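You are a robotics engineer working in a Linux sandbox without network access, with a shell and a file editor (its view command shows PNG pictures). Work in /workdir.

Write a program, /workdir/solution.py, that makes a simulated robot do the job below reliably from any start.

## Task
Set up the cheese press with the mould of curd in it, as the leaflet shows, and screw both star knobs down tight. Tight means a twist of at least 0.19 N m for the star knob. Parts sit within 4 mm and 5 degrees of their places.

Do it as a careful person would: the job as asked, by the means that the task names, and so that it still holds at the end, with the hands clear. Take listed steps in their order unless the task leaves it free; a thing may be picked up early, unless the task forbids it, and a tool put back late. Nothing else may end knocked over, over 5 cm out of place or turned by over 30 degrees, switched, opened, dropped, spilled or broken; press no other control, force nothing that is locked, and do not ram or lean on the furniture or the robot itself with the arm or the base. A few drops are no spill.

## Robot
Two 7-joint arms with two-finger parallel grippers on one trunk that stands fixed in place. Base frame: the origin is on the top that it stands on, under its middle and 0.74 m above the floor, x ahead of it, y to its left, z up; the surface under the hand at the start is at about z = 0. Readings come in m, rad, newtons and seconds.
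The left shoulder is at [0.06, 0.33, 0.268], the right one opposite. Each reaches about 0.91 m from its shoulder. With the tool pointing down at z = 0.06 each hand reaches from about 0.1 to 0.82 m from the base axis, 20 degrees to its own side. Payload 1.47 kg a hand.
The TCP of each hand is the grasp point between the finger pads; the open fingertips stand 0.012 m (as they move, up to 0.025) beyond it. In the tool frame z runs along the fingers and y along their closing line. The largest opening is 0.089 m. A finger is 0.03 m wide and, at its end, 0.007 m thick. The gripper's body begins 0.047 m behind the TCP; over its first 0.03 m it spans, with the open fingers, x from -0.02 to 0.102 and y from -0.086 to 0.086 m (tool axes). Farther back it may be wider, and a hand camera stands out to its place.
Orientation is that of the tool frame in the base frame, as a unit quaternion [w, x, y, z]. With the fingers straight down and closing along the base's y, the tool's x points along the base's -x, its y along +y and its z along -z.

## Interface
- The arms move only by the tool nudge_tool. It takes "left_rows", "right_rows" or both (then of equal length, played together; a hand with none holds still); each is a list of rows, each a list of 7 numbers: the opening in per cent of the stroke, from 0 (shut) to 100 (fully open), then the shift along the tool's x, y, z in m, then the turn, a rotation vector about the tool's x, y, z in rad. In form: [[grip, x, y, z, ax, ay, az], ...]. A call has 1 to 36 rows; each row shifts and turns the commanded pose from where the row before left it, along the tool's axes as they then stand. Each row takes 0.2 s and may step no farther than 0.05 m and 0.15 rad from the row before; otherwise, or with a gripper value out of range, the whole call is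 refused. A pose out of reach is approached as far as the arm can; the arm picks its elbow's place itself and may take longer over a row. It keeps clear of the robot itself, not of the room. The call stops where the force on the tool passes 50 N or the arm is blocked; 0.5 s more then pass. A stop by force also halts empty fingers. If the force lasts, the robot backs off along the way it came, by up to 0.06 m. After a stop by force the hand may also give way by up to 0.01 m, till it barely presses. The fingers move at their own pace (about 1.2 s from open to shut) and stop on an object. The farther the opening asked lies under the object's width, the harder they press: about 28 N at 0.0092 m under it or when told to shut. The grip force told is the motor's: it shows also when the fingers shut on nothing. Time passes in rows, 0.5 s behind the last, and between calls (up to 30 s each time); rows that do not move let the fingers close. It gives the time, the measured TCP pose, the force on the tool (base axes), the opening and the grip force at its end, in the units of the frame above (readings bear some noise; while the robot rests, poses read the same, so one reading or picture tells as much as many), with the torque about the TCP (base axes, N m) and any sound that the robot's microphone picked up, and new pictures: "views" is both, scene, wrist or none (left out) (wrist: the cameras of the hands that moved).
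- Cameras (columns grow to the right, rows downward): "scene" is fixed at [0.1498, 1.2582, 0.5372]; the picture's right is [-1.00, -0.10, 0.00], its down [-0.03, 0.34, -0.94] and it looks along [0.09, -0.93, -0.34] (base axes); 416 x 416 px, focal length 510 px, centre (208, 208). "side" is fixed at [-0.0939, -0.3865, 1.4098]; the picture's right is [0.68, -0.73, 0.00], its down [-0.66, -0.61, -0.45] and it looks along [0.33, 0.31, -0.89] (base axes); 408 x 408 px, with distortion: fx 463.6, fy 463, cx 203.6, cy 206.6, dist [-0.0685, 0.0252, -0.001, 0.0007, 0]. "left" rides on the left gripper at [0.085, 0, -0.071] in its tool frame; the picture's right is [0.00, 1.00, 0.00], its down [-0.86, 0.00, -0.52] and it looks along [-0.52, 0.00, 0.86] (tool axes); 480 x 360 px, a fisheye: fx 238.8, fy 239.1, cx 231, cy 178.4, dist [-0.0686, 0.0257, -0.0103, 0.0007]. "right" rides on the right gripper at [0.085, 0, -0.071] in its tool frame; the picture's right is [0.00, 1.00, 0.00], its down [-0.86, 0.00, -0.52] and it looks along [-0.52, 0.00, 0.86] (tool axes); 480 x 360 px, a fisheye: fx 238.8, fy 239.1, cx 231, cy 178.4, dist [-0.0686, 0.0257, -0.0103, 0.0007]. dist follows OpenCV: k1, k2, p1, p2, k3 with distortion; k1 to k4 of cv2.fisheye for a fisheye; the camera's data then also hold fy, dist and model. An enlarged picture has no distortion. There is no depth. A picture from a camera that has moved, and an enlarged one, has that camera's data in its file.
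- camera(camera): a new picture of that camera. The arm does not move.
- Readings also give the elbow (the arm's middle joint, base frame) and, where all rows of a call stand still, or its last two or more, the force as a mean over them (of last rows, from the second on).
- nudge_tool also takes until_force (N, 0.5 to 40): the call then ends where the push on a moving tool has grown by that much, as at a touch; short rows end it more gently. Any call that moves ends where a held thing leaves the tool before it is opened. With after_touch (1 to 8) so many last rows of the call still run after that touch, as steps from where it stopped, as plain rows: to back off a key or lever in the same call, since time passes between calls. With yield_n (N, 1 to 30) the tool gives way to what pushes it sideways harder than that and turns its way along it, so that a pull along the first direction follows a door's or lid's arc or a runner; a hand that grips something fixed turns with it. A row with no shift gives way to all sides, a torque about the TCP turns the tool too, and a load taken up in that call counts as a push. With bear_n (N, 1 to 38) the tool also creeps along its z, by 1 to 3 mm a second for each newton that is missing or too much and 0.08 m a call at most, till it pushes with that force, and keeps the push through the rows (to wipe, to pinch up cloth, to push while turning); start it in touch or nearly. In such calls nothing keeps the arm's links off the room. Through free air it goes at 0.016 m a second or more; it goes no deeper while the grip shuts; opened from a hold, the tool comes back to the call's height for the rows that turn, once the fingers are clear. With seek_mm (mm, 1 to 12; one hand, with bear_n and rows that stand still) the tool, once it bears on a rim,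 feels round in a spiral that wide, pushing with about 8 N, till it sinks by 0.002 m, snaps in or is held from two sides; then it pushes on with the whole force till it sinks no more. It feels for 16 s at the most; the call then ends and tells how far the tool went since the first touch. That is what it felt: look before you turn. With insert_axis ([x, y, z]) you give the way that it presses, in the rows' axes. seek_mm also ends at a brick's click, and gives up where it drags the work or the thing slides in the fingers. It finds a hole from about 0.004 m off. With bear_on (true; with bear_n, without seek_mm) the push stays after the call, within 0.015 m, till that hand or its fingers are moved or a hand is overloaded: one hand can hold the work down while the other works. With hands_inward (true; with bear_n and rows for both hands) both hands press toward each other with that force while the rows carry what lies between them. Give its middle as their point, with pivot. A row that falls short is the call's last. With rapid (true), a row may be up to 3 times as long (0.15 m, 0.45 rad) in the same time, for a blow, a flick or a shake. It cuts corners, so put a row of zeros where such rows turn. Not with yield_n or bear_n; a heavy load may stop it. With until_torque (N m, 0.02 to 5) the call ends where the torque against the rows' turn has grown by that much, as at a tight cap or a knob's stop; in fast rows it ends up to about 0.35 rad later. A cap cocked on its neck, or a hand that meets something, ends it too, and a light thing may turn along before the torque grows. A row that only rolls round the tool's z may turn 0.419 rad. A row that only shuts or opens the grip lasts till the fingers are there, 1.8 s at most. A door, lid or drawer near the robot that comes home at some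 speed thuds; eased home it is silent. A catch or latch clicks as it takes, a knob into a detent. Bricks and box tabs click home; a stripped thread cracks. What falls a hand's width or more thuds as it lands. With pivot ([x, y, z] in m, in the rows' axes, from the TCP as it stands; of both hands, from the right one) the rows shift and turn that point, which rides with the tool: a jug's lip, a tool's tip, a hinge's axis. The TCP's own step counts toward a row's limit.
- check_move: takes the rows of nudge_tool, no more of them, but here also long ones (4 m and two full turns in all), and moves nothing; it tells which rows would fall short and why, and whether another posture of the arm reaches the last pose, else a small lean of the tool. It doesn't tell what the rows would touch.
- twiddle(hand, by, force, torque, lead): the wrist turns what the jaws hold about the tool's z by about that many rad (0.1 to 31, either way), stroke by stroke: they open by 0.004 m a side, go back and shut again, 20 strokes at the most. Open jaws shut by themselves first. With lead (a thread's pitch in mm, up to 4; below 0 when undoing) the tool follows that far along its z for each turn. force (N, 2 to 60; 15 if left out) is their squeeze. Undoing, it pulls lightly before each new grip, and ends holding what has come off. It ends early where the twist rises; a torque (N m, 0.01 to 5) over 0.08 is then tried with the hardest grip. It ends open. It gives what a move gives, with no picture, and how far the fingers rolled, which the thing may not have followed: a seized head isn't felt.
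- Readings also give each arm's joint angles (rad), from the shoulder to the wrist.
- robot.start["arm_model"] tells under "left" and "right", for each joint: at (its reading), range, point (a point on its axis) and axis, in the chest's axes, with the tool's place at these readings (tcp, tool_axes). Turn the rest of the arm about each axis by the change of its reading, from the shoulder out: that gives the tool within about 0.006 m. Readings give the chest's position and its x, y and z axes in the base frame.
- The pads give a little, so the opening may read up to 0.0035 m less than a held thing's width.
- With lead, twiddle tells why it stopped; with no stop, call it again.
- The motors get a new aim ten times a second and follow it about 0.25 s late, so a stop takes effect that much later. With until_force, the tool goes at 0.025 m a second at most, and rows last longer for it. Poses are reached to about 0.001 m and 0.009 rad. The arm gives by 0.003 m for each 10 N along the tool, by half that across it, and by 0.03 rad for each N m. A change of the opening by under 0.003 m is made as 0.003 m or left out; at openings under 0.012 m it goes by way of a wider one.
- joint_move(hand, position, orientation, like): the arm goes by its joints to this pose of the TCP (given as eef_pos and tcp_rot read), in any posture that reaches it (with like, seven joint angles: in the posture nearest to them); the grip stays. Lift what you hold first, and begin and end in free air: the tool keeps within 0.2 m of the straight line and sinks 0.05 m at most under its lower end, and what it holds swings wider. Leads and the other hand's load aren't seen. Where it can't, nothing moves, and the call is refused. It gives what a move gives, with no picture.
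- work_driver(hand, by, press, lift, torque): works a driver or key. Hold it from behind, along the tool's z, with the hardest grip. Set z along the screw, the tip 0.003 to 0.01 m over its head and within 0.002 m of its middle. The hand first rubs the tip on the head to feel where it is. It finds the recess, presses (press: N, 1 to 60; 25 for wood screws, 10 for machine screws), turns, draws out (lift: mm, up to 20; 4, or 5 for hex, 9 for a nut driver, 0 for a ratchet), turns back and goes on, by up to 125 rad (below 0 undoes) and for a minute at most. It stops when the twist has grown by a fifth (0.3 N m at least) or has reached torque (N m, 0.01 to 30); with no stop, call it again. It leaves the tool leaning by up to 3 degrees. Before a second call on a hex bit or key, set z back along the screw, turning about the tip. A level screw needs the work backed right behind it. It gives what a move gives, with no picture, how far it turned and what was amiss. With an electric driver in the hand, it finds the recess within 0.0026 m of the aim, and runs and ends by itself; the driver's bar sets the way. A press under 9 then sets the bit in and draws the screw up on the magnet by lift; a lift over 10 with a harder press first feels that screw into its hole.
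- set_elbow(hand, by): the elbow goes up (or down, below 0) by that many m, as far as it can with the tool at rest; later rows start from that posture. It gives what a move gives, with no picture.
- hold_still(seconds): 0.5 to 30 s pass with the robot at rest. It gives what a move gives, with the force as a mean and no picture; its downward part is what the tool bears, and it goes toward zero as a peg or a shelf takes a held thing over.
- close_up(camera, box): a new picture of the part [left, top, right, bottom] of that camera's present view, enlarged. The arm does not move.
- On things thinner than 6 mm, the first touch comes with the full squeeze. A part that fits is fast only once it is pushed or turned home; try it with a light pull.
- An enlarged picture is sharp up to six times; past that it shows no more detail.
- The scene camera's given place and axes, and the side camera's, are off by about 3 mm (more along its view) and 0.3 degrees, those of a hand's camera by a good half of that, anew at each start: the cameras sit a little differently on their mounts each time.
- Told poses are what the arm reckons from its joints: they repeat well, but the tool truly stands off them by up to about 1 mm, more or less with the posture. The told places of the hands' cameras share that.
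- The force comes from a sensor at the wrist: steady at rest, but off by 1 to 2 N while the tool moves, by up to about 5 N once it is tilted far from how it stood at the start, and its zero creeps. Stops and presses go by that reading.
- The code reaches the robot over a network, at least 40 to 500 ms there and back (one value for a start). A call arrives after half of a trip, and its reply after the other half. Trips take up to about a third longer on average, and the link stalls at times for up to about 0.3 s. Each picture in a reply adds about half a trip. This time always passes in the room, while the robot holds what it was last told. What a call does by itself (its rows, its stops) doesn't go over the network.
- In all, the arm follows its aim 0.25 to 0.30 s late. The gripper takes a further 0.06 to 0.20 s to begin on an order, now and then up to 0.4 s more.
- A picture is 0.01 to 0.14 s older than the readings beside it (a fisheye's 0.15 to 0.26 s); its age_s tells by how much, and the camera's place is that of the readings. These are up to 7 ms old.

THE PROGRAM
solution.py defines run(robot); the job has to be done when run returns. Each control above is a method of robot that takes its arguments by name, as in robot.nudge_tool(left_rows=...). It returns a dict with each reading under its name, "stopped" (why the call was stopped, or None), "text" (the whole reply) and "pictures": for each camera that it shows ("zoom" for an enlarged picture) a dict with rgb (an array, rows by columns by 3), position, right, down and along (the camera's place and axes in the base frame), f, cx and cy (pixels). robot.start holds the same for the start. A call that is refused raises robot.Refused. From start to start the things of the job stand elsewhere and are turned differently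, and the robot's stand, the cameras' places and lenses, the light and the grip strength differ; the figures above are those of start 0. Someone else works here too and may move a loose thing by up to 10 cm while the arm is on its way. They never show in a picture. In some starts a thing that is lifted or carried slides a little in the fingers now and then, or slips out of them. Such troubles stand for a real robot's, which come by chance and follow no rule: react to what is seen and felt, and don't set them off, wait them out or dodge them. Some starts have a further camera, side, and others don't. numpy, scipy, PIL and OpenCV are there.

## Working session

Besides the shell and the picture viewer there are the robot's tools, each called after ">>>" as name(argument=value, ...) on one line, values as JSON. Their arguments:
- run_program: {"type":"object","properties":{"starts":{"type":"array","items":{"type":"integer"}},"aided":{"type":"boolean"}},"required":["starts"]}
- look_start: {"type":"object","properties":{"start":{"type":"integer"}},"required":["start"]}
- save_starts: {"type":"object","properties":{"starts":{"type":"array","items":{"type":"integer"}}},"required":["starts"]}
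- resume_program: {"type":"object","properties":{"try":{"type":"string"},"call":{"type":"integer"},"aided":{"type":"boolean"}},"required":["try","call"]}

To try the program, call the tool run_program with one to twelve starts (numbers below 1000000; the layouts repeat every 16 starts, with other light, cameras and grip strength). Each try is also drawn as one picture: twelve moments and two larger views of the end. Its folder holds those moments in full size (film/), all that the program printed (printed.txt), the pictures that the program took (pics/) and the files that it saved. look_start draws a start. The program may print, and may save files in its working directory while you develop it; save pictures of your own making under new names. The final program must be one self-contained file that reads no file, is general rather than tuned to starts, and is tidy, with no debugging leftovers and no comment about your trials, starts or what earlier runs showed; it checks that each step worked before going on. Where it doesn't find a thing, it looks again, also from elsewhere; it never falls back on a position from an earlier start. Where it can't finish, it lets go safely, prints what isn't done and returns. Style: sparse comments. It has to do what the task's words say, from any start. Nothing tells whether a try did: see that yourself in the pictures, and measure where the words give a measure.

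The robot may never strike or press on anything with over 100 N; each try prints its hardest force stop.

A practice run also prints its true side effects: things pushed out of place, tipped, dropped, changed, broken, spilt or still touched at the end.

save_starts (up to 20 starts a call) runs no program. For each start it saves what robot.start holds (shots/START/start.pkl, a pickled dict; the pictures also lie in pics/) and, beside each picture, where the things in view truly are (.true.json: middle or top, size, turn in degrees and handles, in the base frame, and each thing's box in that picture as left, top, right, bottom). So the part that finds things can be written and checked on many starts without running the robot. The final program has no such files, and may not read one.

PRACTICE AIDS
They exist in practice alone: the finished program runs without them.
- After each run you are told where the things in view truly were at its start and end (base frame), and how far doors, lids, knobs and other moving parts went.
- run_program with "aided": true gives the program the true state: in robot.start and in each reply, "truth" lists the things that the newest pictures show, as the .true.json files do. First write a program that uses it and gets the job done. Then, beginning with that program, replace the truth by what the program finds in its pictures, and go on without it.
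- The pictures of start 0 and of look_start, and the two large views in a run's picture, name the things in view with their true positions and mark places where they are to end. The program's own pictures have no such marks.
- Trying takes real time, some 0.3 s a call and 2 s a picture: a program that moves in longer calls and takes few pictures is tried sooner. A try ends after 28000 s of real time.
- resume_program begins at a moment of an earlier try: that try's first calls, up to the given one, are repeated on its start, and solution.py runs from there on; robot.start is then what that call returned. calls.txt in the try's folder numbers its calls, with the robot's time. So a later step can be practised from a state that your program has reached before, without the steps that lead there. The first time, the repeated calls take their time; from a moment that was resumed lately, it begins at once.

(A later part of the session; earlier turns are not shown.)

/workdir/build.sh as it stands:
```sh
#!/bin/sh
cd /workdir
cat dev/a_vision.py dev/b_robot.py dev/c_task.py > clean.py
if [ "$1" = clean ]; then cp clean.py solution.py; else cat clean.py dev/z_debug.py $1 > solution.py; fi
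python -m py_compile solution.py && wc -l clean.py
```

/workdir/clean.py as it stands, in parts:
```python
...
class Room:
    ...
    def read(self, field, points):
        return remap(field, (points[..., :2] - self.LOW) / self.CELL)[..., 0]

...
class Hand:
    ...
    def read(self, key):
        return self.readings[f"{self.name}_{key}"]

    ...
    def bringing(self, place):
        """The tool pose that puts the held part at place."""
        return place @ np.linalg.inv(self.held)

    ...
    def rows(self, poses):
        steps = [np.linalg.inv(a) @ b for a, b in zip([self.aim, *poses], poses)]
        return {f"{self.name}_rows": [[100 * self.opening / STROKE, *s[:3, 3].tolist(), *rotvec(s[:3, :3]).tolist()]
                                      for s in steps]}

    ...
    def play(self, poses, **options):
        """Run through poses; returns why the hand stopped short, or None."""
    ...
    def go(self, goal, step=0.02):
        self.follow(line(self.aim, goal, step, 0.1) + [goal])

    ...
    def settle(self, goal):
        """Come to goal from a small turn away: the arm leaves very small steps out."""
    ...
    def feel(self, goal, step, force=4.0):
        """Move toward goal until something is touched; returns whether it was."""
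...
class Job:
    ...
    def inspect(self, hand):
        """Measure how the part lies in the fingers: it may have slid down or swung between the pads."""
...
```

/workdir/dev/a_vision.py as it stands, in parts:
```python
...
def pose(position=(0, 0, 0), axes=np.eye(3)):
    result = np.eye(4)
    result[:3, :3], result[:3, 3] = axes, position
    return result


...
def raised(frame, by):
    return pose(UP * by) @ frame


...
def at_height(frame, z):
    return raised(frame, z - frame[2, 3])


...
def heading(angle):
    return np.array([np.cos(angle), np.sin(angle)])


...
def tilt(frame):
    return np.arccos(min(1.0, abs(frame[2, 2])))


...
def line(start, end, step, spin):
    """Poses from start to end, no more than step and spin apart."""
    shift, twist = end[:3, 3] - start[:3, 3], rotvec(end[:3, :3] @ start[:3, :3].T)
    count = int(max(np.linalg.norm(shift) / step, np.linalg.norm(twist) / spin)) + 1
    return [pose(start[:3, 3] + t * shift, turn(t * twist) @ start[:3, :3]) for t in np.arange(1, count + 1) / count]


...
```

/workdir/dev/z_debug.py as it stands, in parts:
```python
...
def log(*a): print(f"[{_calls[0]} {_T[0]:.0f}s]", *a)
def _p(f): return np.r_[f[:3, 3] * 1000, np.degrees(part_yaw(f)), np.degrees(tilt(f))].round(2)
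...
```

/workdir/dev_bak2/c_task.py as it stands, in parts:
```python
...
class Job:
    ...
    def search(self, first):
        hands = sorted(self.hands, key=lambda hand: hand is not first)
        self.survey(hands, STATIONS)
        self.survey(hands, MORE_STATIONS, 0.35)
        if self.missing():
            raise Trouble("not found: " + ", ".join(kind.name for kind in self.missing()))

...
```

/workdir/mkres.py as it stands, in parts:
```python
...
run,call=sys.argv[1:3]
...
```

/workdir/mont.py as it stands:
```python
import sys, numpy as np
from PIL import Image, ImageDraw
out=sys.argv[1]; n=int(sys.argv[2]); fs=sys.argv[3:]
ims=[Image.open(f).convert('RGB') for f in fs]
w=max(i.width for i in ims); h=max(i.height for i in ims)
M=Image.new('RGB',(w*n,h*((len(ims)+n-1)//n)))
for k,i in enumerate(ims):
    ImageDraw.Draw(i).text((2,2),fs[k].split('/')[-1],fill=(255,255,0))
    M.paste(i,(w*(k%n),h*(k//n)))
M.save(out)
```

View /tmp/m.png

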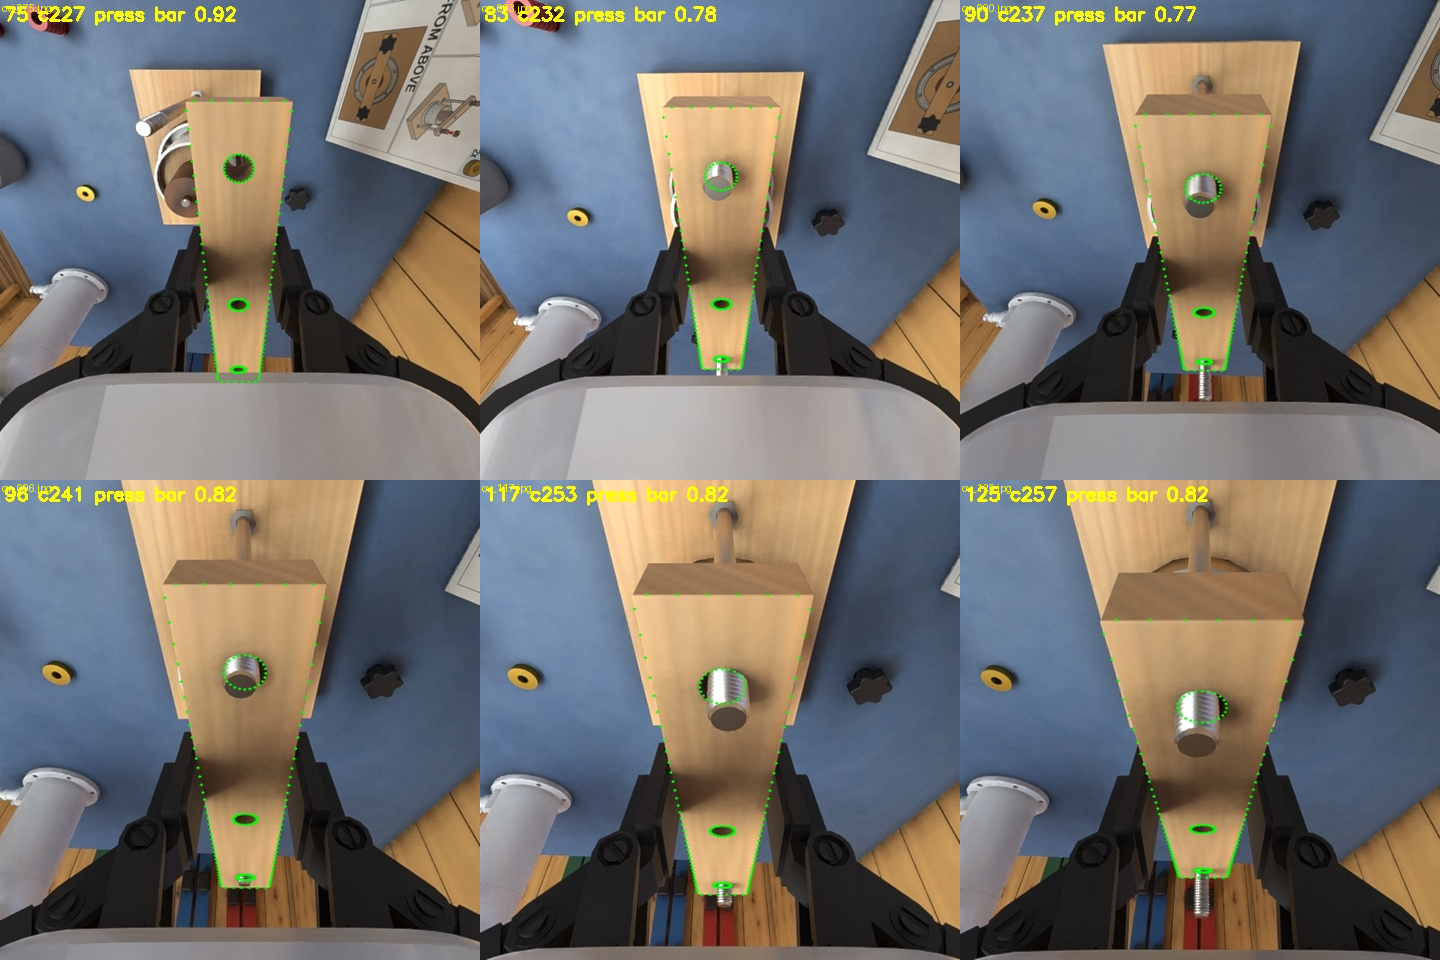

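```bash
cd /workdir && sed -n 180,382p runs/043_start136/log.txt | grep -v " match .* press spring" | cut -c1-200; sed -n 180,382p runs/043_start136/log.txt | grep " match " | head -22 | cut -c1-150
```

```text
[251 427s] elbow [-0.424 -1.087 -0.421  2.398 -0.38   1.775 -0.984] [-0.986 -0.942 -0.166  2.424 -0.136  1.653 -1.37 ] err [ 1.  -0.7  0.2] rot [-2.  2.  4.] F [0.3 0.  0. ] w 0.0304 gf 0.1
[259 441s] settle err [-0.1  0.2 -0.1] rot [ 1. -2.  0.] F [ 0.4 -0.1 -0.1] w 0.0403 gf 0.0
[260 444s] feel False foot [298.8  120.5   28.8   60.26   0.23] err [-0.3 -0.  -0.2] rot [ 2. -3.  0.] F [ 0.1 -0.1  0. ] w 0.0403 gf 0.0
[261 446s] fingers 0.01 err [ 0.4  0.3 -0.2] rot [2. 1. 0.] F [ 0.1 -0.2 -0.3] w 0.0203 gf 26.1
[262 448s] TOOK right press spring lean 0 held [-0.494   0.     28.7998] q [ 0.302  0.576  0.824  2.049 -0.607  0.773  0.445]
[263 448s] route right press spring to [ 553.38 -177.2   278.8   121.85    0.  ] (33, [60, 73, 73, 73, 73, 130, 201, 228, 278])
[265 456s] match 94 post 0.91 [ 521.39 -127.71    0.    151.85    0.  ] d [-0.32 -1.48  0.  ]
[266 456s] held True [-0.4197  0.0653 28.9539] axis [ 0.0034 -0.0017 -1.    ] err [ 0.5  0.7 -0.1] rot [ 0.  4. -2.] F [ 0.3  0.  -0.4] w 0.0203 gf 26.2
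[268 460s] settle err [ 0.1 -0.1 -0. ] rot [-2.  2. -0.] F [ 0.3  0.1 -0.3] w 0.0203 gf 26.0
[269 462s] feel False foot [ 522.04 -127.89  213.95   31.69    0.37] err [ 0.8 -0.1 -0.1] rot [-4.  5. -3.] F [ 1.5 -2.6  0.5] w 0.0203 gf 25.7
[270 469s] feel True foot [ 521.84 -127.85  191.55   31.84    0.37] err [ 0.5  0.  -0.1] rot [-6.  1. -0.] F [ 0.  -1.3  0.8] w 0.0203 gf 25.8
[271 469s] held True [-0.4033  0.0861 28.9358] axis [ 0.0043 -0.0017 -1.    ] err [ 0.5  0.  -0.1] rot [-6.  1. -0.] F [ 0.  -1.3  0.8] w 0.0203 gf 25.8
[274 475s] feel True foot [ 521.26 -128.15  191.46   31.59    0.3 ] err [ 0.6 -0.7 -0.2] rot [-4. -3. -5.] F [ 2.1 -2.8  0. ] w 0.0203 gf 25.8
[275 475s] held True [-0.3795  0.0873 28.9091] axis [ 0.0048 -0.0017 -1.    ] err [ 0.6 -0.7 -0.2] rot [-4. -3. -5.] F [ 2.1 -2.8  0. ] w 0.0203 gf 25.8
[278 480s] feel True foot [ 522.25 -127.53  191.69   31.84    0.33] err [ 0.3 -0.7 -0.1] rot [-5. -3. -0.] F [-0.2 -3.4  0.8] w 0.0203 gf 26.5
[279 480s] held True [-0.3883  0.0965 28.9118] axis [ 0.0048 -0.0017 -1.    ] err [ 0.3 -0.7 -0.1] rot [-5. -3. -0.] F [-0.2 -3.4  0.8] w 0.0203 gf 26.5
[282 486s] feel True foot [ 520.96 -128.26  191.69   31.59    0.41] err [ 0.3  0.5 -0.2] rot [-2. -7. -5.] F [ 3.  -2.6  0.1] w 0.0203 gf 25.8
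[283 486s] held True [-0.3734  0.1235 28.8904] axis [ 0.005  -0.0017 -1.    ] err [ 0.3  0.5 -0.2] rot [-2. -7. -5.] F [ 3.  -2.6  0.1] w 0.0203 gf 25.8
[286 491s] feel True foot [ 521.63 -127.9   191.51   31.69    0.31] err [-0.5  1.1 -0.2] rot [-2. -5. -3.] F [-0.1 -0.5  0.3] w 0.0203 gf 26.0
[287 491s] held True [-0.3461  0.1203 28.8736] axis [ 0.0049 -0.0017 -1.    ] err [-0.5  1.1 -0.2] rot [-2. -5. -3.] F [-0.1 -0.5  0.3] w 0.0203 gf 26.0
[290 496s] feel True foot [ 521.79 -127.76  191.53   31.59    0.44] err [ 0.8 -1.3 -0. ] rot [-1. -8. -5.] F [ 2.  -2.1  0.2] w 0.0203 gf 25.8
[291 496s] held True [-0.3468  0.1332 28.8656] axis [ 0.0044 -0.0017 -1.    ] err [ 0.8 -1.3 -0. ] rot [-1. -8. -5.] F [ 2.  -2.1  0.2] w 0.0203 gf 25.8
[294 502s] feel True foot [ 522.26 -127.65  191.33   31.84    0.41] err [-0.8 -0.4 -0.2] rot [-7.  1. -0.] F [-1.3 -2.9  1.4] w 0.0203 gf 26.1
[295 502s] held True [-0.3774  0.0377 28.8041] axis [ 0.0034 -0.0017 -1.    ] err [-0.8 -0.4 -0.2] rot [-7.  1. -0.] F [-1.3 -2.9  1.4] w 0.0203 gf 26.1
[298 507s] feel True foot [ 520.82 -128.23  191.5    31.69    0.41] err [ 1.1 -0.1 -0.1] rot [-6. -3. -3.] F [ 2.5 -1.7  0.1] w 0.0203 gf 26.1
[299 507s] held True [-0.38    0.0759 28.7851] axis [ 0.0018 -0.0017 -1.    ] err [ 1.1 -0.1 -0.1] rot [-6. -3. -3.] F [ 2.5 -1.7  0.1] w 0.0203 gf 26.1
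[302 513s] feel True foot [ 520.71 -128.48  191.42   31.84    0.24] err [-0.4  1.1  0. ] rot [-4. -0. -0.] F [ 0.7 -0.8  0.5] w 0.0203 gf 25.8
[303 513s] held True [-0.3608  0.0897 28.764 ] axis [ 0.0014 -0.0017 -1.    ] err [-0.4  1.1  0. ] rot [-4. -0. -0.] F [ 0.7 -0.8  0.5] w 0.0203 gf 25.8
[306 518s] feel True foot [ 522.46 -127.63  191.54   31.84    0.18] err [-0.8  0.7  0.1] rot [-3.  1. -0.] F [-0.4 -0.7  0.4] w 0.0203 gf 25.6
[307 518s] held True [-0.3632  0.091  28.7375] axis [ 0.0019 -0.0017 -1.    ] err [-0.8  0.7  0.1] rot [-3.  1. -0.] F [-0.4 -0.7  0.4] w 0.0203 gf 25.6
[310 524s] feel True foot [ 522.26 -127.53  191.56   31.84    0.2 ] err [-0.2 -1.4  0. ] rot [-3.  1. -0.] F [-1.3 -2.8  1.2] w 0.0203 gf 26.0
[311 524s] held True [-0.3642  0.0509 28.7075] axis [ 0.0015 -0.0017 -1.    ] err [-0.2 -1.4  0. ] rot [-3.  1. -0.] F [-1.3 -2.8  1.2] w 0.0203 gf 26.0
[314 529s] feel True foot [ 521.78 -127.74  191.39   31.59    0.4 ] err [ 1.7 -0.9 -0. ] rot [-6. -4. -5.] F [ 0.7 -0.6  0.2] w 0.0203 gf 25.9
[315 529s] held True [-0.3695  0.0623 28.6848] axis [-0.0003 -0.0017 -1.    ] err [ 1.7 -0.9 -0. ] rot [-6. -4. -5.] F [ 0.7 -0.6  0.2] w 0.0203 gf 25.9
[318 534s] feel True foot [ 522.21 -127.56  191.62   31.17    0.29] err [ 0.5 -1.6 -0.2] rot [ -5.  -0. -12.] F [-1.3 -3.4  1.4] w 0.0203 gf 26.3
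[319 534s] held True [-0.3634  0.0384 28.6737] axis [-0.0016 -0.0017 -1.    ] err [ 0.5 -1.6 -0.2] rot [ -5.  -0. -12.] F [-1.3 -3.4  1.4] w 0.0203 gf 26.3
[322 540s] feel True foot [ 520.82 -128.57  191.53   31.33    0.33] err [ 0.9  0.8 -0.2] rot [-4. -4. -9.] F [ 0.5 -0.6  0.4] w 0.0203 gf 25.9
[323 540s] held True [-0.3308  0.0627 28.653 ] axis [-0.0022 -0.0017 -1.    ] err [ 0.9  0.8 -0.2] rot [-4. -4. -9.] F [ 0.5 -0.6  0.4] w 0.0203 gf 25.9
[326 546s] feel True foot [ 522.57 -129.41  191.65   31.33    0.19] err [ 0.2  0.8 -0.2] rot [-3. -2. -9.] F [-0.8  0.5  0.5] w 0.0203 gf 25.4
[327 546s] held True [-0.3423  0.0681 28.6209] axis [-0.0019 -0.0017 -1.    ] err [ 0.2  0.8 -0.2] rot [-3. -2. -9.] F [-0.8  0.5  0.5] w 0.0203 gf 25.4
[330 551s] feel True foot [ 523.15 -128.66  191.58   31.33    0.27] err [-0.7 -0.7 -0.1] rot [-5. -1. -9.] F [-4.4 -0.6  1. ] w 0.0203 gf 26.3
[331 551s] held True [-0.341   0.0153 28.5884] axis [-0.0015 -0.0017 -1.    ] err [-0.7 -0.7 -0.1] rot [-5. -1. -9.] F [-4.4 -0.6  1. ] w 0.0203 gf 26.3
[334 556s] feel True foot [ 521.08 -128.12  191.52   31.43    0.56] err [ 1.6 -0.6  0.2] rot [-6. -7. -7.] F [ 2.3 -1.3  0. ] w 0.0203 gf 26.4
[335 556s] held True [-0.3524  0.0633 28.5786] axis [-0.003  -0.0017 -1.    ] err [ 1.6 -0.6  0.2] rot [-6. -7. -7.] F [ 2.3 -1.3  0. ] w 0.0203 gf 26.4
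[338 562s] feel True foot [ 520.71 -128.38  191.33   31.49    0.59] err [-0.   1.7 -0.1] rot [-4. -9. -6.] F [ 0.4 -0.1  0.1] w 0.0203 gf 26.1
[339 562s] held True [-0.361   0.0828 28.5834] axis [-0.0061 -0.0017 -1.    ] err [-0.   1.7 -0.1] rot [-4. -9. -6.] F [ 0.4 -0.1  0.1] w 0.0203 gf 26.1
[342 567s] feel True foot [ 522.65 -127.48  191.32   31.33    0.29] err [-0.7 -1.   0.1] rot [-5. -1. -9.] F [-0.8 -2.4  0.9] w 0.0203 gf 26.4
[343 567s] held True [-0.3589  0.0671 28.5466] axis [-0.0052 -0.0017 -1.    ] err [-0.7 -1.   0.1] rot [-5. -1. -9.] F [-0.8 -2.4  0.9] w 0.0203 gf 26.4
[346 572s] feel True foot [ 522.08 -127.51  191.76   31.17    0.42] err [ 1.5 -1.6 -0.3] rot [ -6.  -4. -12.] F [-0.1 -0.7  0.5] w 0.0203 gf 25.8
[347 572s] held True [-0.3703  0.0682 28.5318] axis [-0.0075 -0.0017 -1.    ] err [ 1.5 -1.6 -0.3] rot [ -6.  -4. -12.] F [-0.1 -0.7  0.5] w 0.0203 gf 25.8
[350 581s] feel False foot [ 521.37 -129.03  167.98   31.18    0.51] err [ 2.5 -0.3  1. ] rot [ -1.  -9. -12.] F [4.3 2.8 1.4] w 0.0203 gf 25.7
[351 583s] fingers 0.03 err [ 2.6 -0.3  0.8] rot [ -3.  -8. -12.] F [0.  0.2 0.1] w 0.0296 gf 0.1
[353 586s] === FITTED press spring [ 518.59 -128.71  168.     31.84    0.  ] rel base [-86.4787   4.3546 168.    ]
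[356 592s] unwind right [ 0.478 -0.225 -0.147  1.724 -0.033  1.637  0.033]
[256 437s] match 93 press spring 1.00 [299.09 120.5    0.   -29.75   0.  ] d [-0.91  0.5   0.  ]
[265 456s] match 94 post 0.91 [ 521.39 -127.71    0.    151.85    0.  ] d [-0.32 -1.48  0.  ]
[266 456s] match 95 press spring 0.81 [ 554.26 -176.57  249.65   31.76    0.21] d [0.07 0.07 0.15]
[266 456s] match 96 press spring 0.81 [ 554.32 -176.67  249.58   31.76    0.26] d [-0.05  0.07  0.22]
[266 456s] match 97 press spring 0.44 [ 556.06 -178.3   244.37   31.77    9.03] d [-2.35  0.69  0.43]
[266 456s] match 98 press spring 0.47 [ 556.5  -178.72  242.68   31.77    7.72] d [-2.94  0.83 -2.88]
[266 456s] match 99 press spring 0.33 [ 553.79 -175.27  232.2    31.75    2.84] d [1.42 0.36 2.6 ]
[266 456s] match 100 press spring 0.46 [ 553.56 -176.93  226.92   31.76    0.42] d [ 0.13 -0.71  2.88]
[266 456s] match 101 press spring 0.45 [ 554.   -177.78  226.24   31.76    1.09] d [-0.82 -0.8  -1.44]
[271 469s] match 102 press spring 0.91 [ 521.84 -127.88  191.57   31.73    0.51] d [ 0.02  0.02 -0.02]
[271 469s] match 103 press spring 0.91 [ 521.85 -127.89  191.56   31.73    0.52] d [ 0.    0.02 -0.01]
[271 469s] match 104 press spring 0.41 [ 523.56 -129.08  185.42   31.74    7.64] d [-1.91  0.86  1.13]
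[271 469s] match 105 press spring 0.39 [ 523.9  -129.83  184.37   31.74    7.34] d [-2.73  0.72 -2.82]
[271 469s] match 106 press spring 0.33 [ 521.26 -126.34  174.05   31.73    3.05] d [1.64 0.35 2.49]
[271 469s] match 107 press spring 0.46 [ 521.91 -129.41  169.28   31.74    3.46] d [-1.32 -0.71  2.28]
[271 469s] match 108 press spring 0.42 [ 521.57 -126.82  168.26   31.73    1.84] d [ 1.06  0.33 -1.72]
[275 475s] match 109 press spring 0.86 [ 521.28 -128.17  191.49   31.56    0.43] d [ 0.02  0.   -0.03]
[275 475s] match 110 press spring 0.86 [ 521.28 -128.17  191.5    31.56    0.44] d [ 0.03  0.   -0.03]
[275 475s] match 111 press spring 0.40 [ 523.   -129.54  185.63   31.57    8.15] d [-2.04  0.75  0.84]
[275 475s] match 112 press spring 0.40 [ 523.4  -130.19  184.42   31.57    7.6 ] d [-2.82  0.74 -2.95]
[275 475s] match 113 press spring 0.33 [ 520.81 -126.55  174.11   31.55    2.88] d [1.66 0.45 2.35]
[275 475s] match 114 press spring 0.49 [ 521.26 -129.36  169.07   31.56    2.8 ] d [-0.97 -0.63  2.4 ]
```

```bash
cd /workdir && cat > /tmp/catch.py <<'E'
import glob,re,sys,collections
for f in sorted(glob.glob('runs/03[5-9]_*/log.txt')+glob.glob('runs/04*_*/log.txt')):
    cur=None; feet=[]; w=None
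    for l in open(f):
        m=re.search(r'TOOK (\w+) (.*?) lean',l)
        if m: cur=m.group(2); feet=[]; hand=m.group(1)
        m=re.search(r'feel True foot \[\s*(\S+)\s+(\S+)\s+(\S+).* w (\S+)',l)
        if m: feet.append(round(float(m.group(3)),1)); w=m.group(4)
        if ('FITTED' in l or 'TROUBLE' in l):
            if cur and cur!='star knob' and len(feet)>1: print(f.split('/')[1],hand,cur,w,feet, 'TROUBLE' in l)
            feet=[]
        if 'SET DOWN' in l: feet=[]
E
python /tmp/catch.py; cd runs/043_start136; python ../../mont.py /tmp/m.png 3 ov_093.jpg ov_095.jpg ov_102.jpg ov_109.jpg ov_200.jpg ov_242.jpg; ls ov_2[3-5]*
```

```text
036_start106 right press bar 0.0361 [174.7, 150.2] False
036_start106 right press spring 0.0221 [191.6, 192.1] False
036_start109 left press spring 0.0205 [191.6, 191.1, 191.4, 191.5, 193.8] False
037_start112 left whey dish 0.0041 [32.4, 32.0] False
037_start113 left press bar 0.0365 [192.0, 192.2, 150.6] False
037_start114 right press bar 0.036 [191.4, 191.6] False
040_start120 right press spring 0.0216 [192.1, 167.0] False
040_start123 left press bar 0.0361 [222.1, 221.4, 220.3, 220.4, 221.0, 220.2, 219.0, 219.0, 218.1, 221.1, 220.2, 220.1, 220.0, 220.5, 220.5, 220.5, 220.1, 219.9, 219.9, 220.1, 220.3, 220.3, 220.4, 220.2] True
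040_start125 left press spring 0.0216 [192.6, 192.3, 192.7] False
040_start143 left press bar 0.036 [192.5, 187.6, 183.6, 183.4, 188.0, 176.1, 178.3, 158.3, 160.4, 163.1, 154.0, 155.7, 157.1, 160.7, 162.7, 164.4, 159.5, 155.2, 157.5, 156.5, 159.5, 162.6, 161.4, 150.5] False
040_start146 right press bar 0.036 [181.5, 180.2, 178.6, 180.9, 161.9, 162.7, 165.9, 158.6, 156.5, 150.7] False
043_start133 left press bar 0.0359 [185.6, 190.6, 197.8, 192.8, 192.5, 190.6, 185.4] True
043_start134 right press spring 0.0203 [191.6, 192.0, 191.7, 191.5, 191.8] False
043_start136 right press spring 0.0203 [191.6, 191.5, 191.7, 191.7, 191.5, 191.5, 191.3, 191.5, 191.4, 191.5, 191.6, 191.4, 191.6, 191.5, 191.7, 191.6, 191.5, 191.3, 191.3, 191.8] False
043_start137 left follower disc 0.0178 [105.1, 105.8] False
043_start159 left press spring 0.0216 [191.7, 191.5] False
ov_230.jpg
ov_231.jpg
ov_232.jpg
ov_233.jpg
ov_234.jpg
ov_235.jpg
ov_236.jpg
ov_237.jpg
ov_238.jpg
ov_239.jpg
ov_240.jpg
ov_241.jpg
ov_242.jpg
ov_243.jpg
ov_244.jpg
ov_245.jpg
ov_246.jpg
ov_247.jpg
ov_248.jpg
ov_249.jpg
ov_250.jpg
ov_251.jpg
ov_252.jpg
ov_253.jpg
ov_254.jpg
ov_255.jpg
ov_256.jpg
ov_257.jpg
ov_258.jpg
ov_259.jpg
```

View /tmp/m.png

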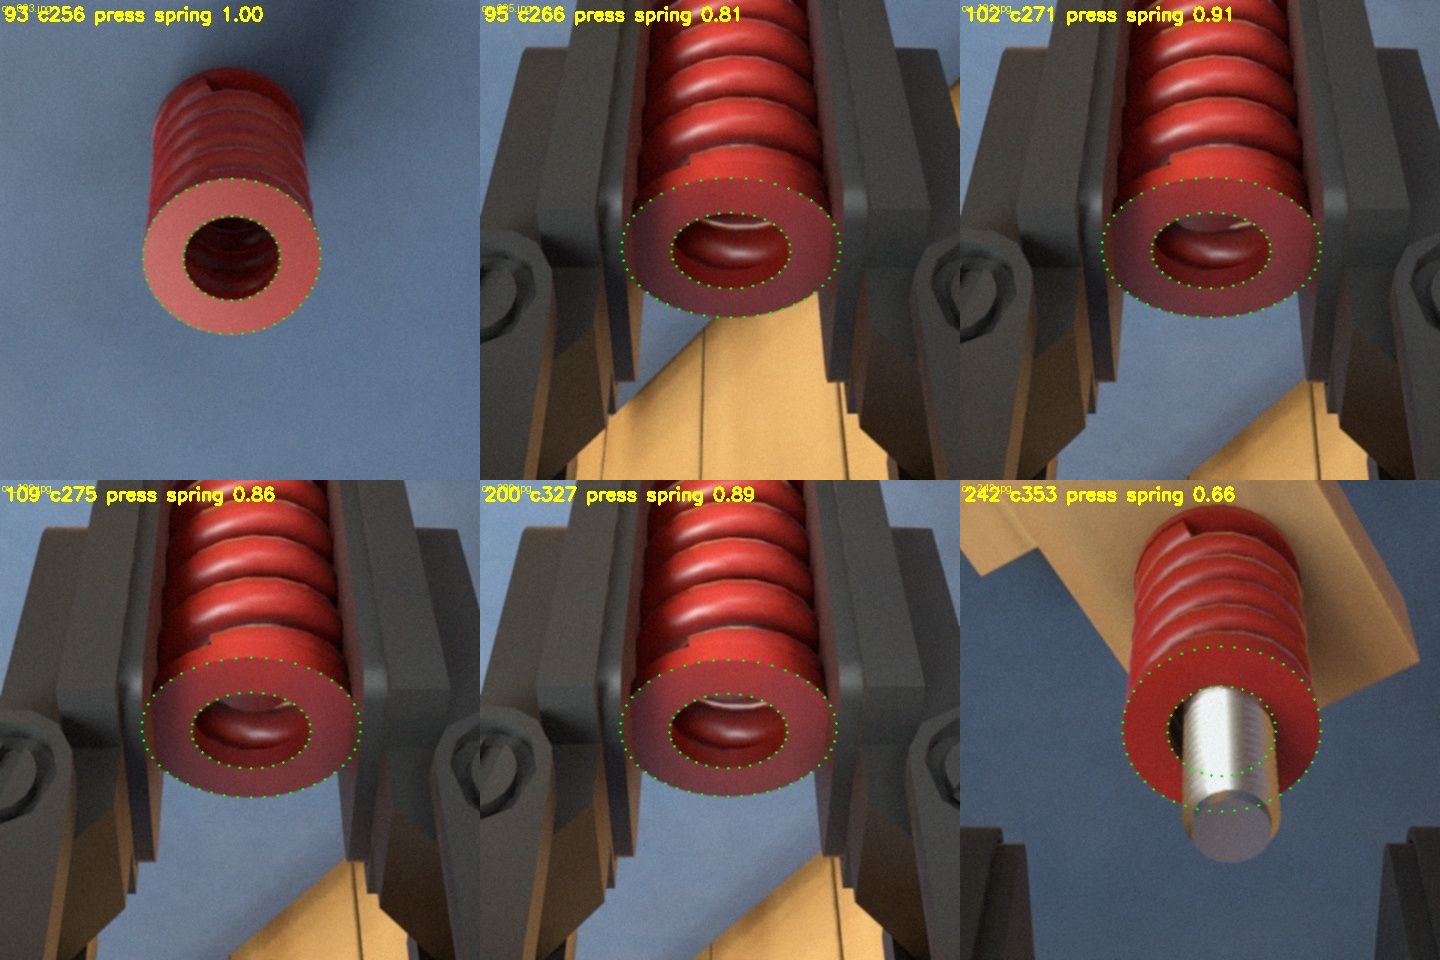

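```bash
cd /workdir && cat mkres.py ed.py; ls runs/043_start136/state_* runs/043_start133/state_* | tr '\n' ' '; cat dev/x5.py
```

```text
import sys,base64,zlib,subprocess
run,call=sys.argv[1:3]
b=base64.b64encode(zlib.compress(open(f'/workdir/runs/{run}/state_{call}.pkl','rb').read())).decode()
open('/workdir/dev/_res.py','w').write(f"import base64, zlib\n_STATE = pickle.loads(zlib.decompress(base64.b64decode('{b}')))\n"+''.join(open(f).read() for f in sys.argv[3:]))
subprocess.run(['/workdir/build.sh','dev/_res.py'])
import sys
def sub(f,a,b,n=1):
    p='/workdir/dev/'+{'a':'a_vision.py','b':'b_robot.py','c':'c_task.py','z':'z_debug.py'}.get(f,f)
    s=open(p).read()
    assert s.count(a)>=1, ('missing',a[:60])
    assert n==0 or s.count(a)==n, ('count',s.count(a),a[:60])
    open(p,'w').write(s.replace(a,b))
def between(f,start,end,new):
    p='/workdir/dev/'+{'a':'a_vision.py','b':'b_robot.py','c':'c_task.py','z':'z_debug.py'}.get(f,f)
    s=open(p).read(); i=s.index(start); j=s.index(end,i+1) if end else len(s)
    open(p,'w').write(s[:i]+new+s[j:])
runs/043_start133/state_124.pkl runs/043_start133/state_134.pkl runs/043_start133/state_149.pkl runs/043_start133/state_159.pkl runs/043_start133/state_192.pkl runs/043_start133/state_203.pkl runs/043_start133/state_218.pkl runs/043_start133/state_271.pkl runs/043_start133/state_286.pkl runs/043_start133/state_302.pkl runs/043_start133/state_334.pkl runs/043_start133/state_349.pkl runs/043_start133/state_383.pkl runs/043_start133/state_395.pkl runs/043_start133/state_407.pkl runs/043_start133/state_419.pkl runs/043_start133/state_431.pkl runs/043_start133/state_446.pkl runs/043_start133/state_462.pkl runs/043_start133/state_469.pkl runs/043_start133/state_47.pkl runs/043_start133/state_477.pkl runs/043_start133/state_531.pkl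 runs/043_start133/state_544.pkl runs/043_start133/state_602.pkl runs/043_start133/state_78.pkl runs/043_start133/state_92.pkl runs/043_start136/state_128.pkl runs/043_start136/state_138.pkl runs/043_start136/state_170.pkl runs/043_start136/state_181.pkl runs/043_start136/state_192.pkl runs/043_start136/state_202.pkl runs/043_start136/state_210.pkl runs/043_start136/state_225.pkl runs/043_start136/state_262.pkl runs/043_start136/state_353.pkl runs/043_start136/state_387.pkl runs/043_start136/state_399.pkl runs/043_start136/state_413.pkl runs/043_start136/state_427.pkl runs/043_start136/state_460.pkl runs/043_start136/state_472.pkl runs/043_start136/state_483.pkl runs/043_start136/state_536.pkl runs/043_start136/state_546.pkl runs/043_start136/state_55.pkl runs/043_start136/state_599.pkl runs/043_start136/state_87.pkl runs/043_start136/state_97.pkl def _run(self):
    for n, seat in enumerate(self.knobs[::-1]):
        knob = seat.part
        hand = min(self.hands, key=lambda h: h.radius(knob.pose))
        self.use(hand).opening = wide(KNOB)
        hand.travel(raised(self.over(hand, knob), 0.06))
        hand.settle(raised(self.over(hand, knob), 0.025))
        hand.feel(self.over(hand, knob), 0.004)
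        log("zero", hand.read("torque"), hand.call("hold_still", seconds=0.5) and hand.read("torque"))
        if n == 1:
            hand.fingers(KNOB.width - 0.012)
            hand.call("twiddle", hand=hand.name, by=1.0, force=28, torque=0.27, lead=1.5)
            hand.aim = hand.tcp
            log("after twiddle", hand.roll(hand.tcp), hand.read("torque"))
        hand.fingers(KNOB.width - 0.012)
        r0 = hand.roll(hand.tcp)
        for k in range(45 if n == 0 else 12):
            hand.play([hand.aim @ pose(axes=turn(UP * 0.03))])
            log("step", k, "turned", round(r0 - hand.roll(hand.tcp), 3), "T", hand.read("torque"), _err(hand))
            if abs(hand.read("torque")[2]) > 1.3: break
        hand.fingers(wide(KNOB))
        log("zero", hand.read("torque"))
        hand.go(backed(hand.aim, 0.07), 0.008)
        self.locate(hand, knob)
Job.run = _run
```

```bash
cd /workdir && cat > dev/w1.py <<'E'
STEP = 0.192
def star(place, amp, n, z0, z1):
    spots = [amp * np.r_[heading(k * (np.pi + np.pi / 7)), 0] for k in range(n)] + [np.zeros(3)]
    return [at_height(pose(s) @ place, z) for s, z in zip(spots, np.linspace(z0, z1, n + 1))]
def _ins(self, hand, seat, place):
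    hand.go(at_height(hand.bringing(place), hand.aim[2, 3]))
    hand.settle(hand.bringing(at_height(place, seat.mouth + 0.003)))
    hand.feel(hand.bringing(at_height(place, 0.21)), 0.001, 4)
    offs = [(0, 0), (0.0008, 0), (0, 0.0008), (-0.0008, 0), (0, -0.0008), (0.0007, 0.0007), (-0.0007, 0.0007)]
    for mode in MODES:
        res = []
        for off in offs:
            aim = pose((*off, 0)) @ place
            hand.go(hand.bringing(at_height(aim, 0.197)), 0.002)
            f0 = np.array(hand.read("wrist_force"))
            if mode[0] == "plain":
                st = hand.feel(hand.bringing(at_height(aim, 0.184)), 0.001, 4)
            elif mode[0] == "seek":
                hand.go(hand.bringing(at_height(aim, 0.193)), 0.002)
                r = hand.call("nudge_tool", views="none", **hand.rows([hand.aim] * 3), bear_n=mode[1], seek_mm=mode[2])
                log("seek", r["text"][:300]); hand.aim = hand.tcp; st = r["stopped"]
            else:
                _, amp, n, per, z0, z1 = mode
                ps = [hand.aim] + [hand.bringing(p) for p in star(aim, amp, n, z0, z1)]
                ps = [p for a, b in zip(ps, ps[1:]) for p in ([b] * per if per > 0 else line(a, b, -per, 1))]
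                st = hand.play(ps, until_force=12)
                f1 = np.array(hand.read("wrist_force"))
                st = st or hand.feel(hand.bringing(at_height(aim, 0.184)), 0.001, 4)
            foot = hand.foot
            self.inspect(hand)
            res.append(round(foot * 1000))
            log("### try", mode, off, "foot", _p(hand.tcp @ hand.held), "st", st and str(st)[:30], "F", f0, hand.read("wrist_force"), "held tilt", round(tilt(hand.held), 3))
            hand.go(raised(hand.aim, 0.199 - hand.foot), 0.002)
            if tilt(hand.held) > 0.2: raise SystemError("tilted")
        log("### ==", mode, res)
    raise SystemError("done")
Job.insert = _ins
E
cat > /tmp/modes.py <<'E'
MODES = [("plain",), ("star", 0.0013, 14, 2, 0.1925, 0.189), ("star", 0.002, 14, 2, 0.1925, 0.189), ("seek", 8, 3)]
E
python mkres.py 043_start136 262 /tmp/modes.py dev/w1.py
```

```text
1650 clean.py
```

>>> resume_program(try="043_start136", call=262)

```text
start 136: the program ran to its end; ended at 854 s after 176 calls; force stops 0; side effects: w spring0 is still touched; picture: runs/044_start136/film.png
truly, at the start (base frame, m): press base middle [0.444, -0.085, 0.111], turned -28.0 degrees; whey dish middle [0.347, 0.154, 0.012], turned -87.0 degrees; curd mould middle [0.468, -0.334, 0.037], turned -22.0 degrees; follower disc middle [0.226, 0.314, 0.019], turned 144.0 degrees; pusher block middle [0.311, -0.275, 0.032], turned -119.0 degrees; press bar middle [0.257, -0.058, 0.009], turned -88.0 degrees; press spring middle [0.455, 0.25, 0.018], turned 105.0 degrees; thrust washer middle [0.336, -0.454, 0.005], turned 165.0 degrees; press spring middle [0.163, 0.163, 0.018], turned -46.0 degrees; thrust washer middle [0.094, -0.189, 0.005],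 turned -68.0 degrees; star knob middle [0.147, 0.048, 0.014], turned -159.0 degrees; star knob middle [0.2, -0.159, 0.014], turned -88.0 degrees; leaflet middle [0.62, 0.367, 0.133], turned -99.0 degrees
truly, at the end (base frame, m): press base middle [0.444, -0.085, 0.111], turned -29.0 degrees; whey dish middle [0.444, -0.085, 0.042], turned -91.0 degrees; curd mould middle [0.444, -0.084, 0.071], turned -50.0 degrees; follower disc middle [0.443, -0.084, 0.103], turned 70.0 degrees; pusher block middle [0.444, -0.083, 0.129], turned -103.0 degrees; press bar middle [0.445, -0.084, 0.161], turned -28.0 degrees; press spring middle [0.522, -0.127, 0.217], turned -171.0 degrees; thrust washer middle [0.336, -0.454, 0.005], turned 165.0 degrees; press spring middle [0.163, 0.163, 0.018], turned -46.0 degrees; thrust washer middle [0.094, -0.189, 0.005], turned -68.0 degrees; star knob middle [0.147, 0.048, 0.014], turned -159.0 degrees; star knob middle [0.2, -0.159, 0.014], turned -88.0 degrees
', 0.0013, 14, 2, 0.1925, 0.189) (0, -0.0008) foot [ 521.41 -126.15  185.31  -57.96    0.21] st False F [
[362 638s] ### try ('star', 0.0013, 14, 2, 0.1925, 0.189) (0.0007, 0.0007) foot [ 522.07 -125.55  191.7   -57.96    0.25] st True 
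[367 650s] ### try ('star', 0.0013, 14, 2, 0.1925, 0.189) (-0.0007, 0.0007) foot [ 521.15 -126.13  191.8   -57.96    0.26] st True
[368 652s] ### == ('star', 0.0013, 14, 2, 0.1925, 0.189) [184, 185, 192, 192, 185, 192, 192]
[372 661s] ### try ('star', 0.002, 14, 2, 0.1925, 0.189) (0, 0) foot [ 521.65 -125.96  191.78  -57.96    0.19] st True F [ 1.4 -2.
[377 673s] ### try ('star', 0.002, 14, 2, 0.1925, 0.189) (0.0008, 0) foot [ 522.12 -125.53  185.8   -57.96    0.29] st False F [ 1
[382 685s] ### try ('star', 0.002, 14, 2, 0.1925, 0.189) (0, 0.0008) foot [ 522.08 -125.62  191.6   -57.86    0.31] st True F [ 0.
[387 697s] ### try ('star', 0.002, 14, 2, 0.1925, 0.189) (-0.0008, 0) foot [ 521.59 -125.83  191.41  -57.96    0.26] st True F [ 1
[392 708s] ### try ('star', 0.002, 14, 2, 0.1925, 0.189) (0, -0.0008) foot [ 521.59 -126.14  185.93  -57.96    0.26] st False F [ 
[397 721s] ### try ('star', 0.002, 14, 2, 0.1925, 0.189) (0.0007, 0.0007) foot [ 522.2  -125.52  191.55  -57.96    0.27] st True F
[402 732s] ### try ('star', 0.002, 14, 2, 0.1925, 0.189) (-0.0007, 0.0007) foot [ 522.23 -125.49  191.65  -58.11    0.31] st True 
[403 735s] ### == ('star', 0.002, 14, 2, 0.1925, 0.189) [192, 186, 192, 191, 186, 192, 192]
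[407 744s] ### try ('seek', 8, 3) (0, 0) foot [ 521.29 -126.56  191.66  -58.02    0.49] st stopped in row 3 (right hand): F [ 1.6 
[412 759s] ### try ('seek', 8, 3) (0.0008, 0) foot [ 521.82 -126.46  162.97  -58.63    0.49] st stopped in row 3 (right hand): F [
[417 773s] ### try ('seek', 8, 3) (0, 0.0008) foot [ 521.8  -126.19  162.57  -58.37    2.42] st stopped in row 3 (right hand): F [
[422 787s] ### try ('seek', 8, 3) (-0.0008, 0) foot [ 521.85 -126.46  162.88  -58.37    2.15] st stopped in row 3 (right hand): F 
[427 814s] ### try ('seek', 8, 3) (0, -0.0008) foot [ 522.01 -127.08  162.65  -58.37    0.36] st None F [ 0.3 -0.2 -0.8] [-0.1, -2
[432 831s] ### try ('seek', 8, 3) (0.0007, 0.0007) foot [ 522.07 -126.79  162.72  -58.43    2.42] st stopped in row 3 (right hand)
[437 848s] ### try ('seek', 8, 3) (-0.0007, 0.0007) foot [ 522.25 -126.71  162.96  -58.43    2.22] st stopped in row 3 (right hand
[438 854s] ### == ('seek', 8, 3) [192, 163, 163, 163, 162, 163, 163]
raise SystemError("done")
SystemError: done
```

```bash
cd /workdir && grep "###\|seek \|post" runs/044_start136/log.txt | cut -c1-330 | sed 's/  */ /g'
```

```text
[301 514s] match 11 post 0.97 [ 521.72 -125.9 0. 151.85 0. ] d [0.01 0.34 0. ]
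[308 527s] ### try ('plain',) (0, 0) foot [ 522.19 -125.83 184.15 -57.96 0.09] st False F [ 0.1 0.1 -0.1] [0.2, -0.1, -0.3] held tilt 0.001
[312 534s] ### try ('plain',) (0.0008, 0) foot [ 523.03 -126.21 191.71 -57.96 0.05] st True F [ 0.2 0. -0.6] [0.1, -0.1, -0.2] held tilt 0.001
[316 540s] ### try ('plain',) (0, 0.0008) foot [ 522.19 -125.28 191.98 -57.96 0.13] st True F [ 2. -2. 0.2] [0.1, -0.4, 0.3] held tilt 0.001
[320 546s] ### try ('plain',) (-0.0008, 0) foot [ 521.32 -126.03 191.86 -57.96 0.14] st True F [ 1.8 -1.7 0.2] [0.6, -0.3, 0.2] held tilt 0.001
[324 552s] ### try ('plain',) (0, -0.0008) foot [ 521.54 -126.36 183.85 -57.96 0.19] st False F [ 0.2 -0.2 -0.6] [0.6, 0.1, -0.5] held tilt 0.001
[328 559s] ### try ('plain',) (0.0007, 0.0007) foot [ 522.75 -125.52 191.63 -57.96 0.19] st True F [ 0.2 -0.1 -0.5] [-0.2, -0.3, 0.2] held tilt 0.001
[332 565s] ### try ('plain',) (-0.0007, 0.0007) foot [ 521.57 -125.65 191.73 -57.96 0.2 ] st True F [ 2. -2. -0.1] [0.5, -1.3, -0.1] held tilt 0.001
[333 568s] ### == ('plain',) [184, 192, 192, 192, 184, 192, 192]
[337 577s] ### try ('star', 0.0013, 14, 2, 0.1925, 0.189) (0, 0) foot [ 521.47 -126.29 184.32 -57.96 0.24] st False F [ 0.8 -1. -0.3] [0.5, 0.0, -0.6] held tilt 0.002
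[342 590s] ### try ('star', 0.0013, 14, 2, 0.1925, 0.189) (0.0008, 0) foot [ 522.19 -125.64 184.6 -57.96 0.23] st False F [ 0.2 -0.1 -0.3] [0.5, -0.4, -0.3] held tilt 0.002
[347 602s] ### try ('star', 0.0013, 14, 2, 0.1925, 0.189) (0, 0.0008) foot [ 522.16 -125.6 191.69 -57.96 0.2 ] st True F [ 2. -1.6 -0.4] [-0.2, -1.5, 0.9] held tilt 0.001
[352 614s] ### try ('star', 0.0013, 14, 2, 0.1925, 0.189) (-0.0008, 0) foot [ 521.11 -125.97 191.67 -57.96 0.17] st True F [ 2.7 -2.3 -1.6] [0.9, -0.6, 0.1] held tilt 0.001
[357 626s] ### try ('star', 0.0013, 14, 2, 0.1925, 0.189) (0, -0.0008) foot [ 521.41 -126.15 185.31 -57.96 0.21] st False F [ 0.7 -0.4 -0.8] [0.4, 0.2, -0.3] held tilt 0.002
[362 638s] ### try ('star', 0.0013, 14, 2, 0.1925, 0.189) (0.0007, 0.0007) foot [ 522.07 -125.55 191.7 -57.96 0.25] st True F [ 0. -1.8 -0.8] [-0.2, -0.5, 0.7] held tilt 0.002
[367 650s] ### try ('star', 0.0013, 14, 2, 0.1925, 0.189) (-0.0007, 0.0007) foot [ 521.15 -126.13 191.8 -57.96 0.26] st True F [ 2. -1.9 -0.9] [0.3, -3.3, 1.1] held tilt 0.001
[368 652s] ### == ('star', 0.0013, 14, 2, 0.1925, 0.189) [184, 185, 192, 192, 185, 192, 192]
[372 661s] ### try ('star', 0.002, 14, 2, 0.1925, 0.189) (0, 0) foot [ 521.65 -125.96 191.78 -57.96 0.19] st True F [ 1.4 -2.4 -1.5] [0.8, -0.8, 0.0] held tilt 0.001
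[377 673s] ### try ('star', 0.002, 14, 2, 0.1925, 0.189) (0.0008, 0) foot [ 522.12 -125.53 185.8 -57.96 0.29] st False F [ 1.2 -2.5 -1.6] [0.0, -3.2, 0.8] held tilt 0.002
[382 685s] ### try ('star', 0.002, 14, 2, 0.1925, 0.189) (0, 0.0008) foot [ 522.08 -125.62 191.6 -57.86 0.31] st True F [ 0.5 -2.3 -0.2] [0.8, -2.4, 0.9] held tilt 0.002
[387 697s] ### try ('star', 0.002, 14, 2, 0.1925, 0.189) (-0.0008, 0) foot [ 521.59 -125.83 191.41 -57.96 0.26] st True F [ 1.7 -2.9 -1.5] [0.9, -2.6, -0.1] held tilt 0.001
[392 708s] ### try ('star', 0.002, 14, 2, 0.1925, 0.189) (0, -0.0008) foot [ 521.59 -126.14 185.93 -57.96 0.26] st False F [ 1.4 -2.4 -1.8] [0.4, -0.7, -0.3] held tilt 0.003
[397 721s] ### try ('star', 0.002, 14, 2, 0.1925, 0.189) (0.0007, 0.0007) foot [ 522.2 -125.52 191.55 -57.96 0.27] st True F [-0.5 -2.6 0.1] [-0.9, -3.3, 0.9] held tilt 0.002
[402 732s] ### try ('star', 0.002, 14, 2, 0.1925, 0.189) (-0.0007, 0.0007) foot [ 522.23 -125.49 191.65 -58.11 0.31] st True F [ 3.1 -3.3 -1.5] [0.3, -3.1, 0.2] held tilt 0.001
[403 735s] ### == ('star', 0.002, 14, 2, 0.1925, 0.189) [192, 186, 192, 191, 186, 192, 192]
[406 744s] seek t: 743.6
[407 744s] ### try ('seek', 8, 3) (0, 0) foot [ 521.29 -126.56 191.66 -58.02 0.49] st stopped in row 3 (right hand): F [ 1.6 -2.3 -1.8] [2.3, 0.0, -1.2] held tilt 0.003
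[411 759s] seek t: 758.8
[412 759s] ### try ('seek', 8, 3) (0.0008, 0) foot [ 521.82 -126.46 162.97 -58.63 0.49] st stopped in row 3 (right hand): F [ 0.1 -0.4 -0.8] [0.9, -0.1, 0.2] held tilt 0.003
[416 773s] seek t: 773.2
[417 773s] ### try ('seek', 8, 3) (0, 0.0008) foot [ 521.8 -126.19 162.57 -58.37 2.42] st stopped in row 3 (right hand): F [ 1. -2.3 -0.6] [0.2, -0.2, 0.8] held tilt 0.001
[421 787s] seek t: 787.2
[422 787s] ### try ('seek', 8, 3) (-0.0008, 0) foot [ 521.85 -126.46 162.88 -58.37 2.15] st stopped in row 3 (right hand): F [ 1.9 -1.9 -0.1] [-0.2, -0.3, 0.8] held tilt 0.003
[426 814s] seek t: 814.2
[427 814s] ### try ('seek', 8, 3) (0, -0.0008) foot [ 522.01 -127.08 162.65 -58.37 0.36] st None F [ 0.3 -0.2 -0.8] [-0.1, -2.7, 6.2] held tilt 0.003
[431 831s] seek t: 830.9
[432 831s] ### try ('seek', 8, 3) (0.0007, 0.0007) foot [ 522.07 -126.79 162.72 -58.43 2.42] st stopped in row 3 (right hand): F [ 1.6 -5.1 -0.2] [-0.2, 0.0, 0.7] held tilt 0.015
[436 848s] seek t: 848.5
[437 848s] ### try ('seek', 8, 3) (-0.0007, 0.0007) foot [ 522.25 -126.71 162.96 -58.43 2.22] st stopped in row 3 (right hand): F [ 1.6 -2.4 -1.1] [-0.3, -0.7, 1.1] held tilt 0.029
[438 854s] ### == ('seek', 8, 3) [192, 163, 163, 163, 162, 163, 163]
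```

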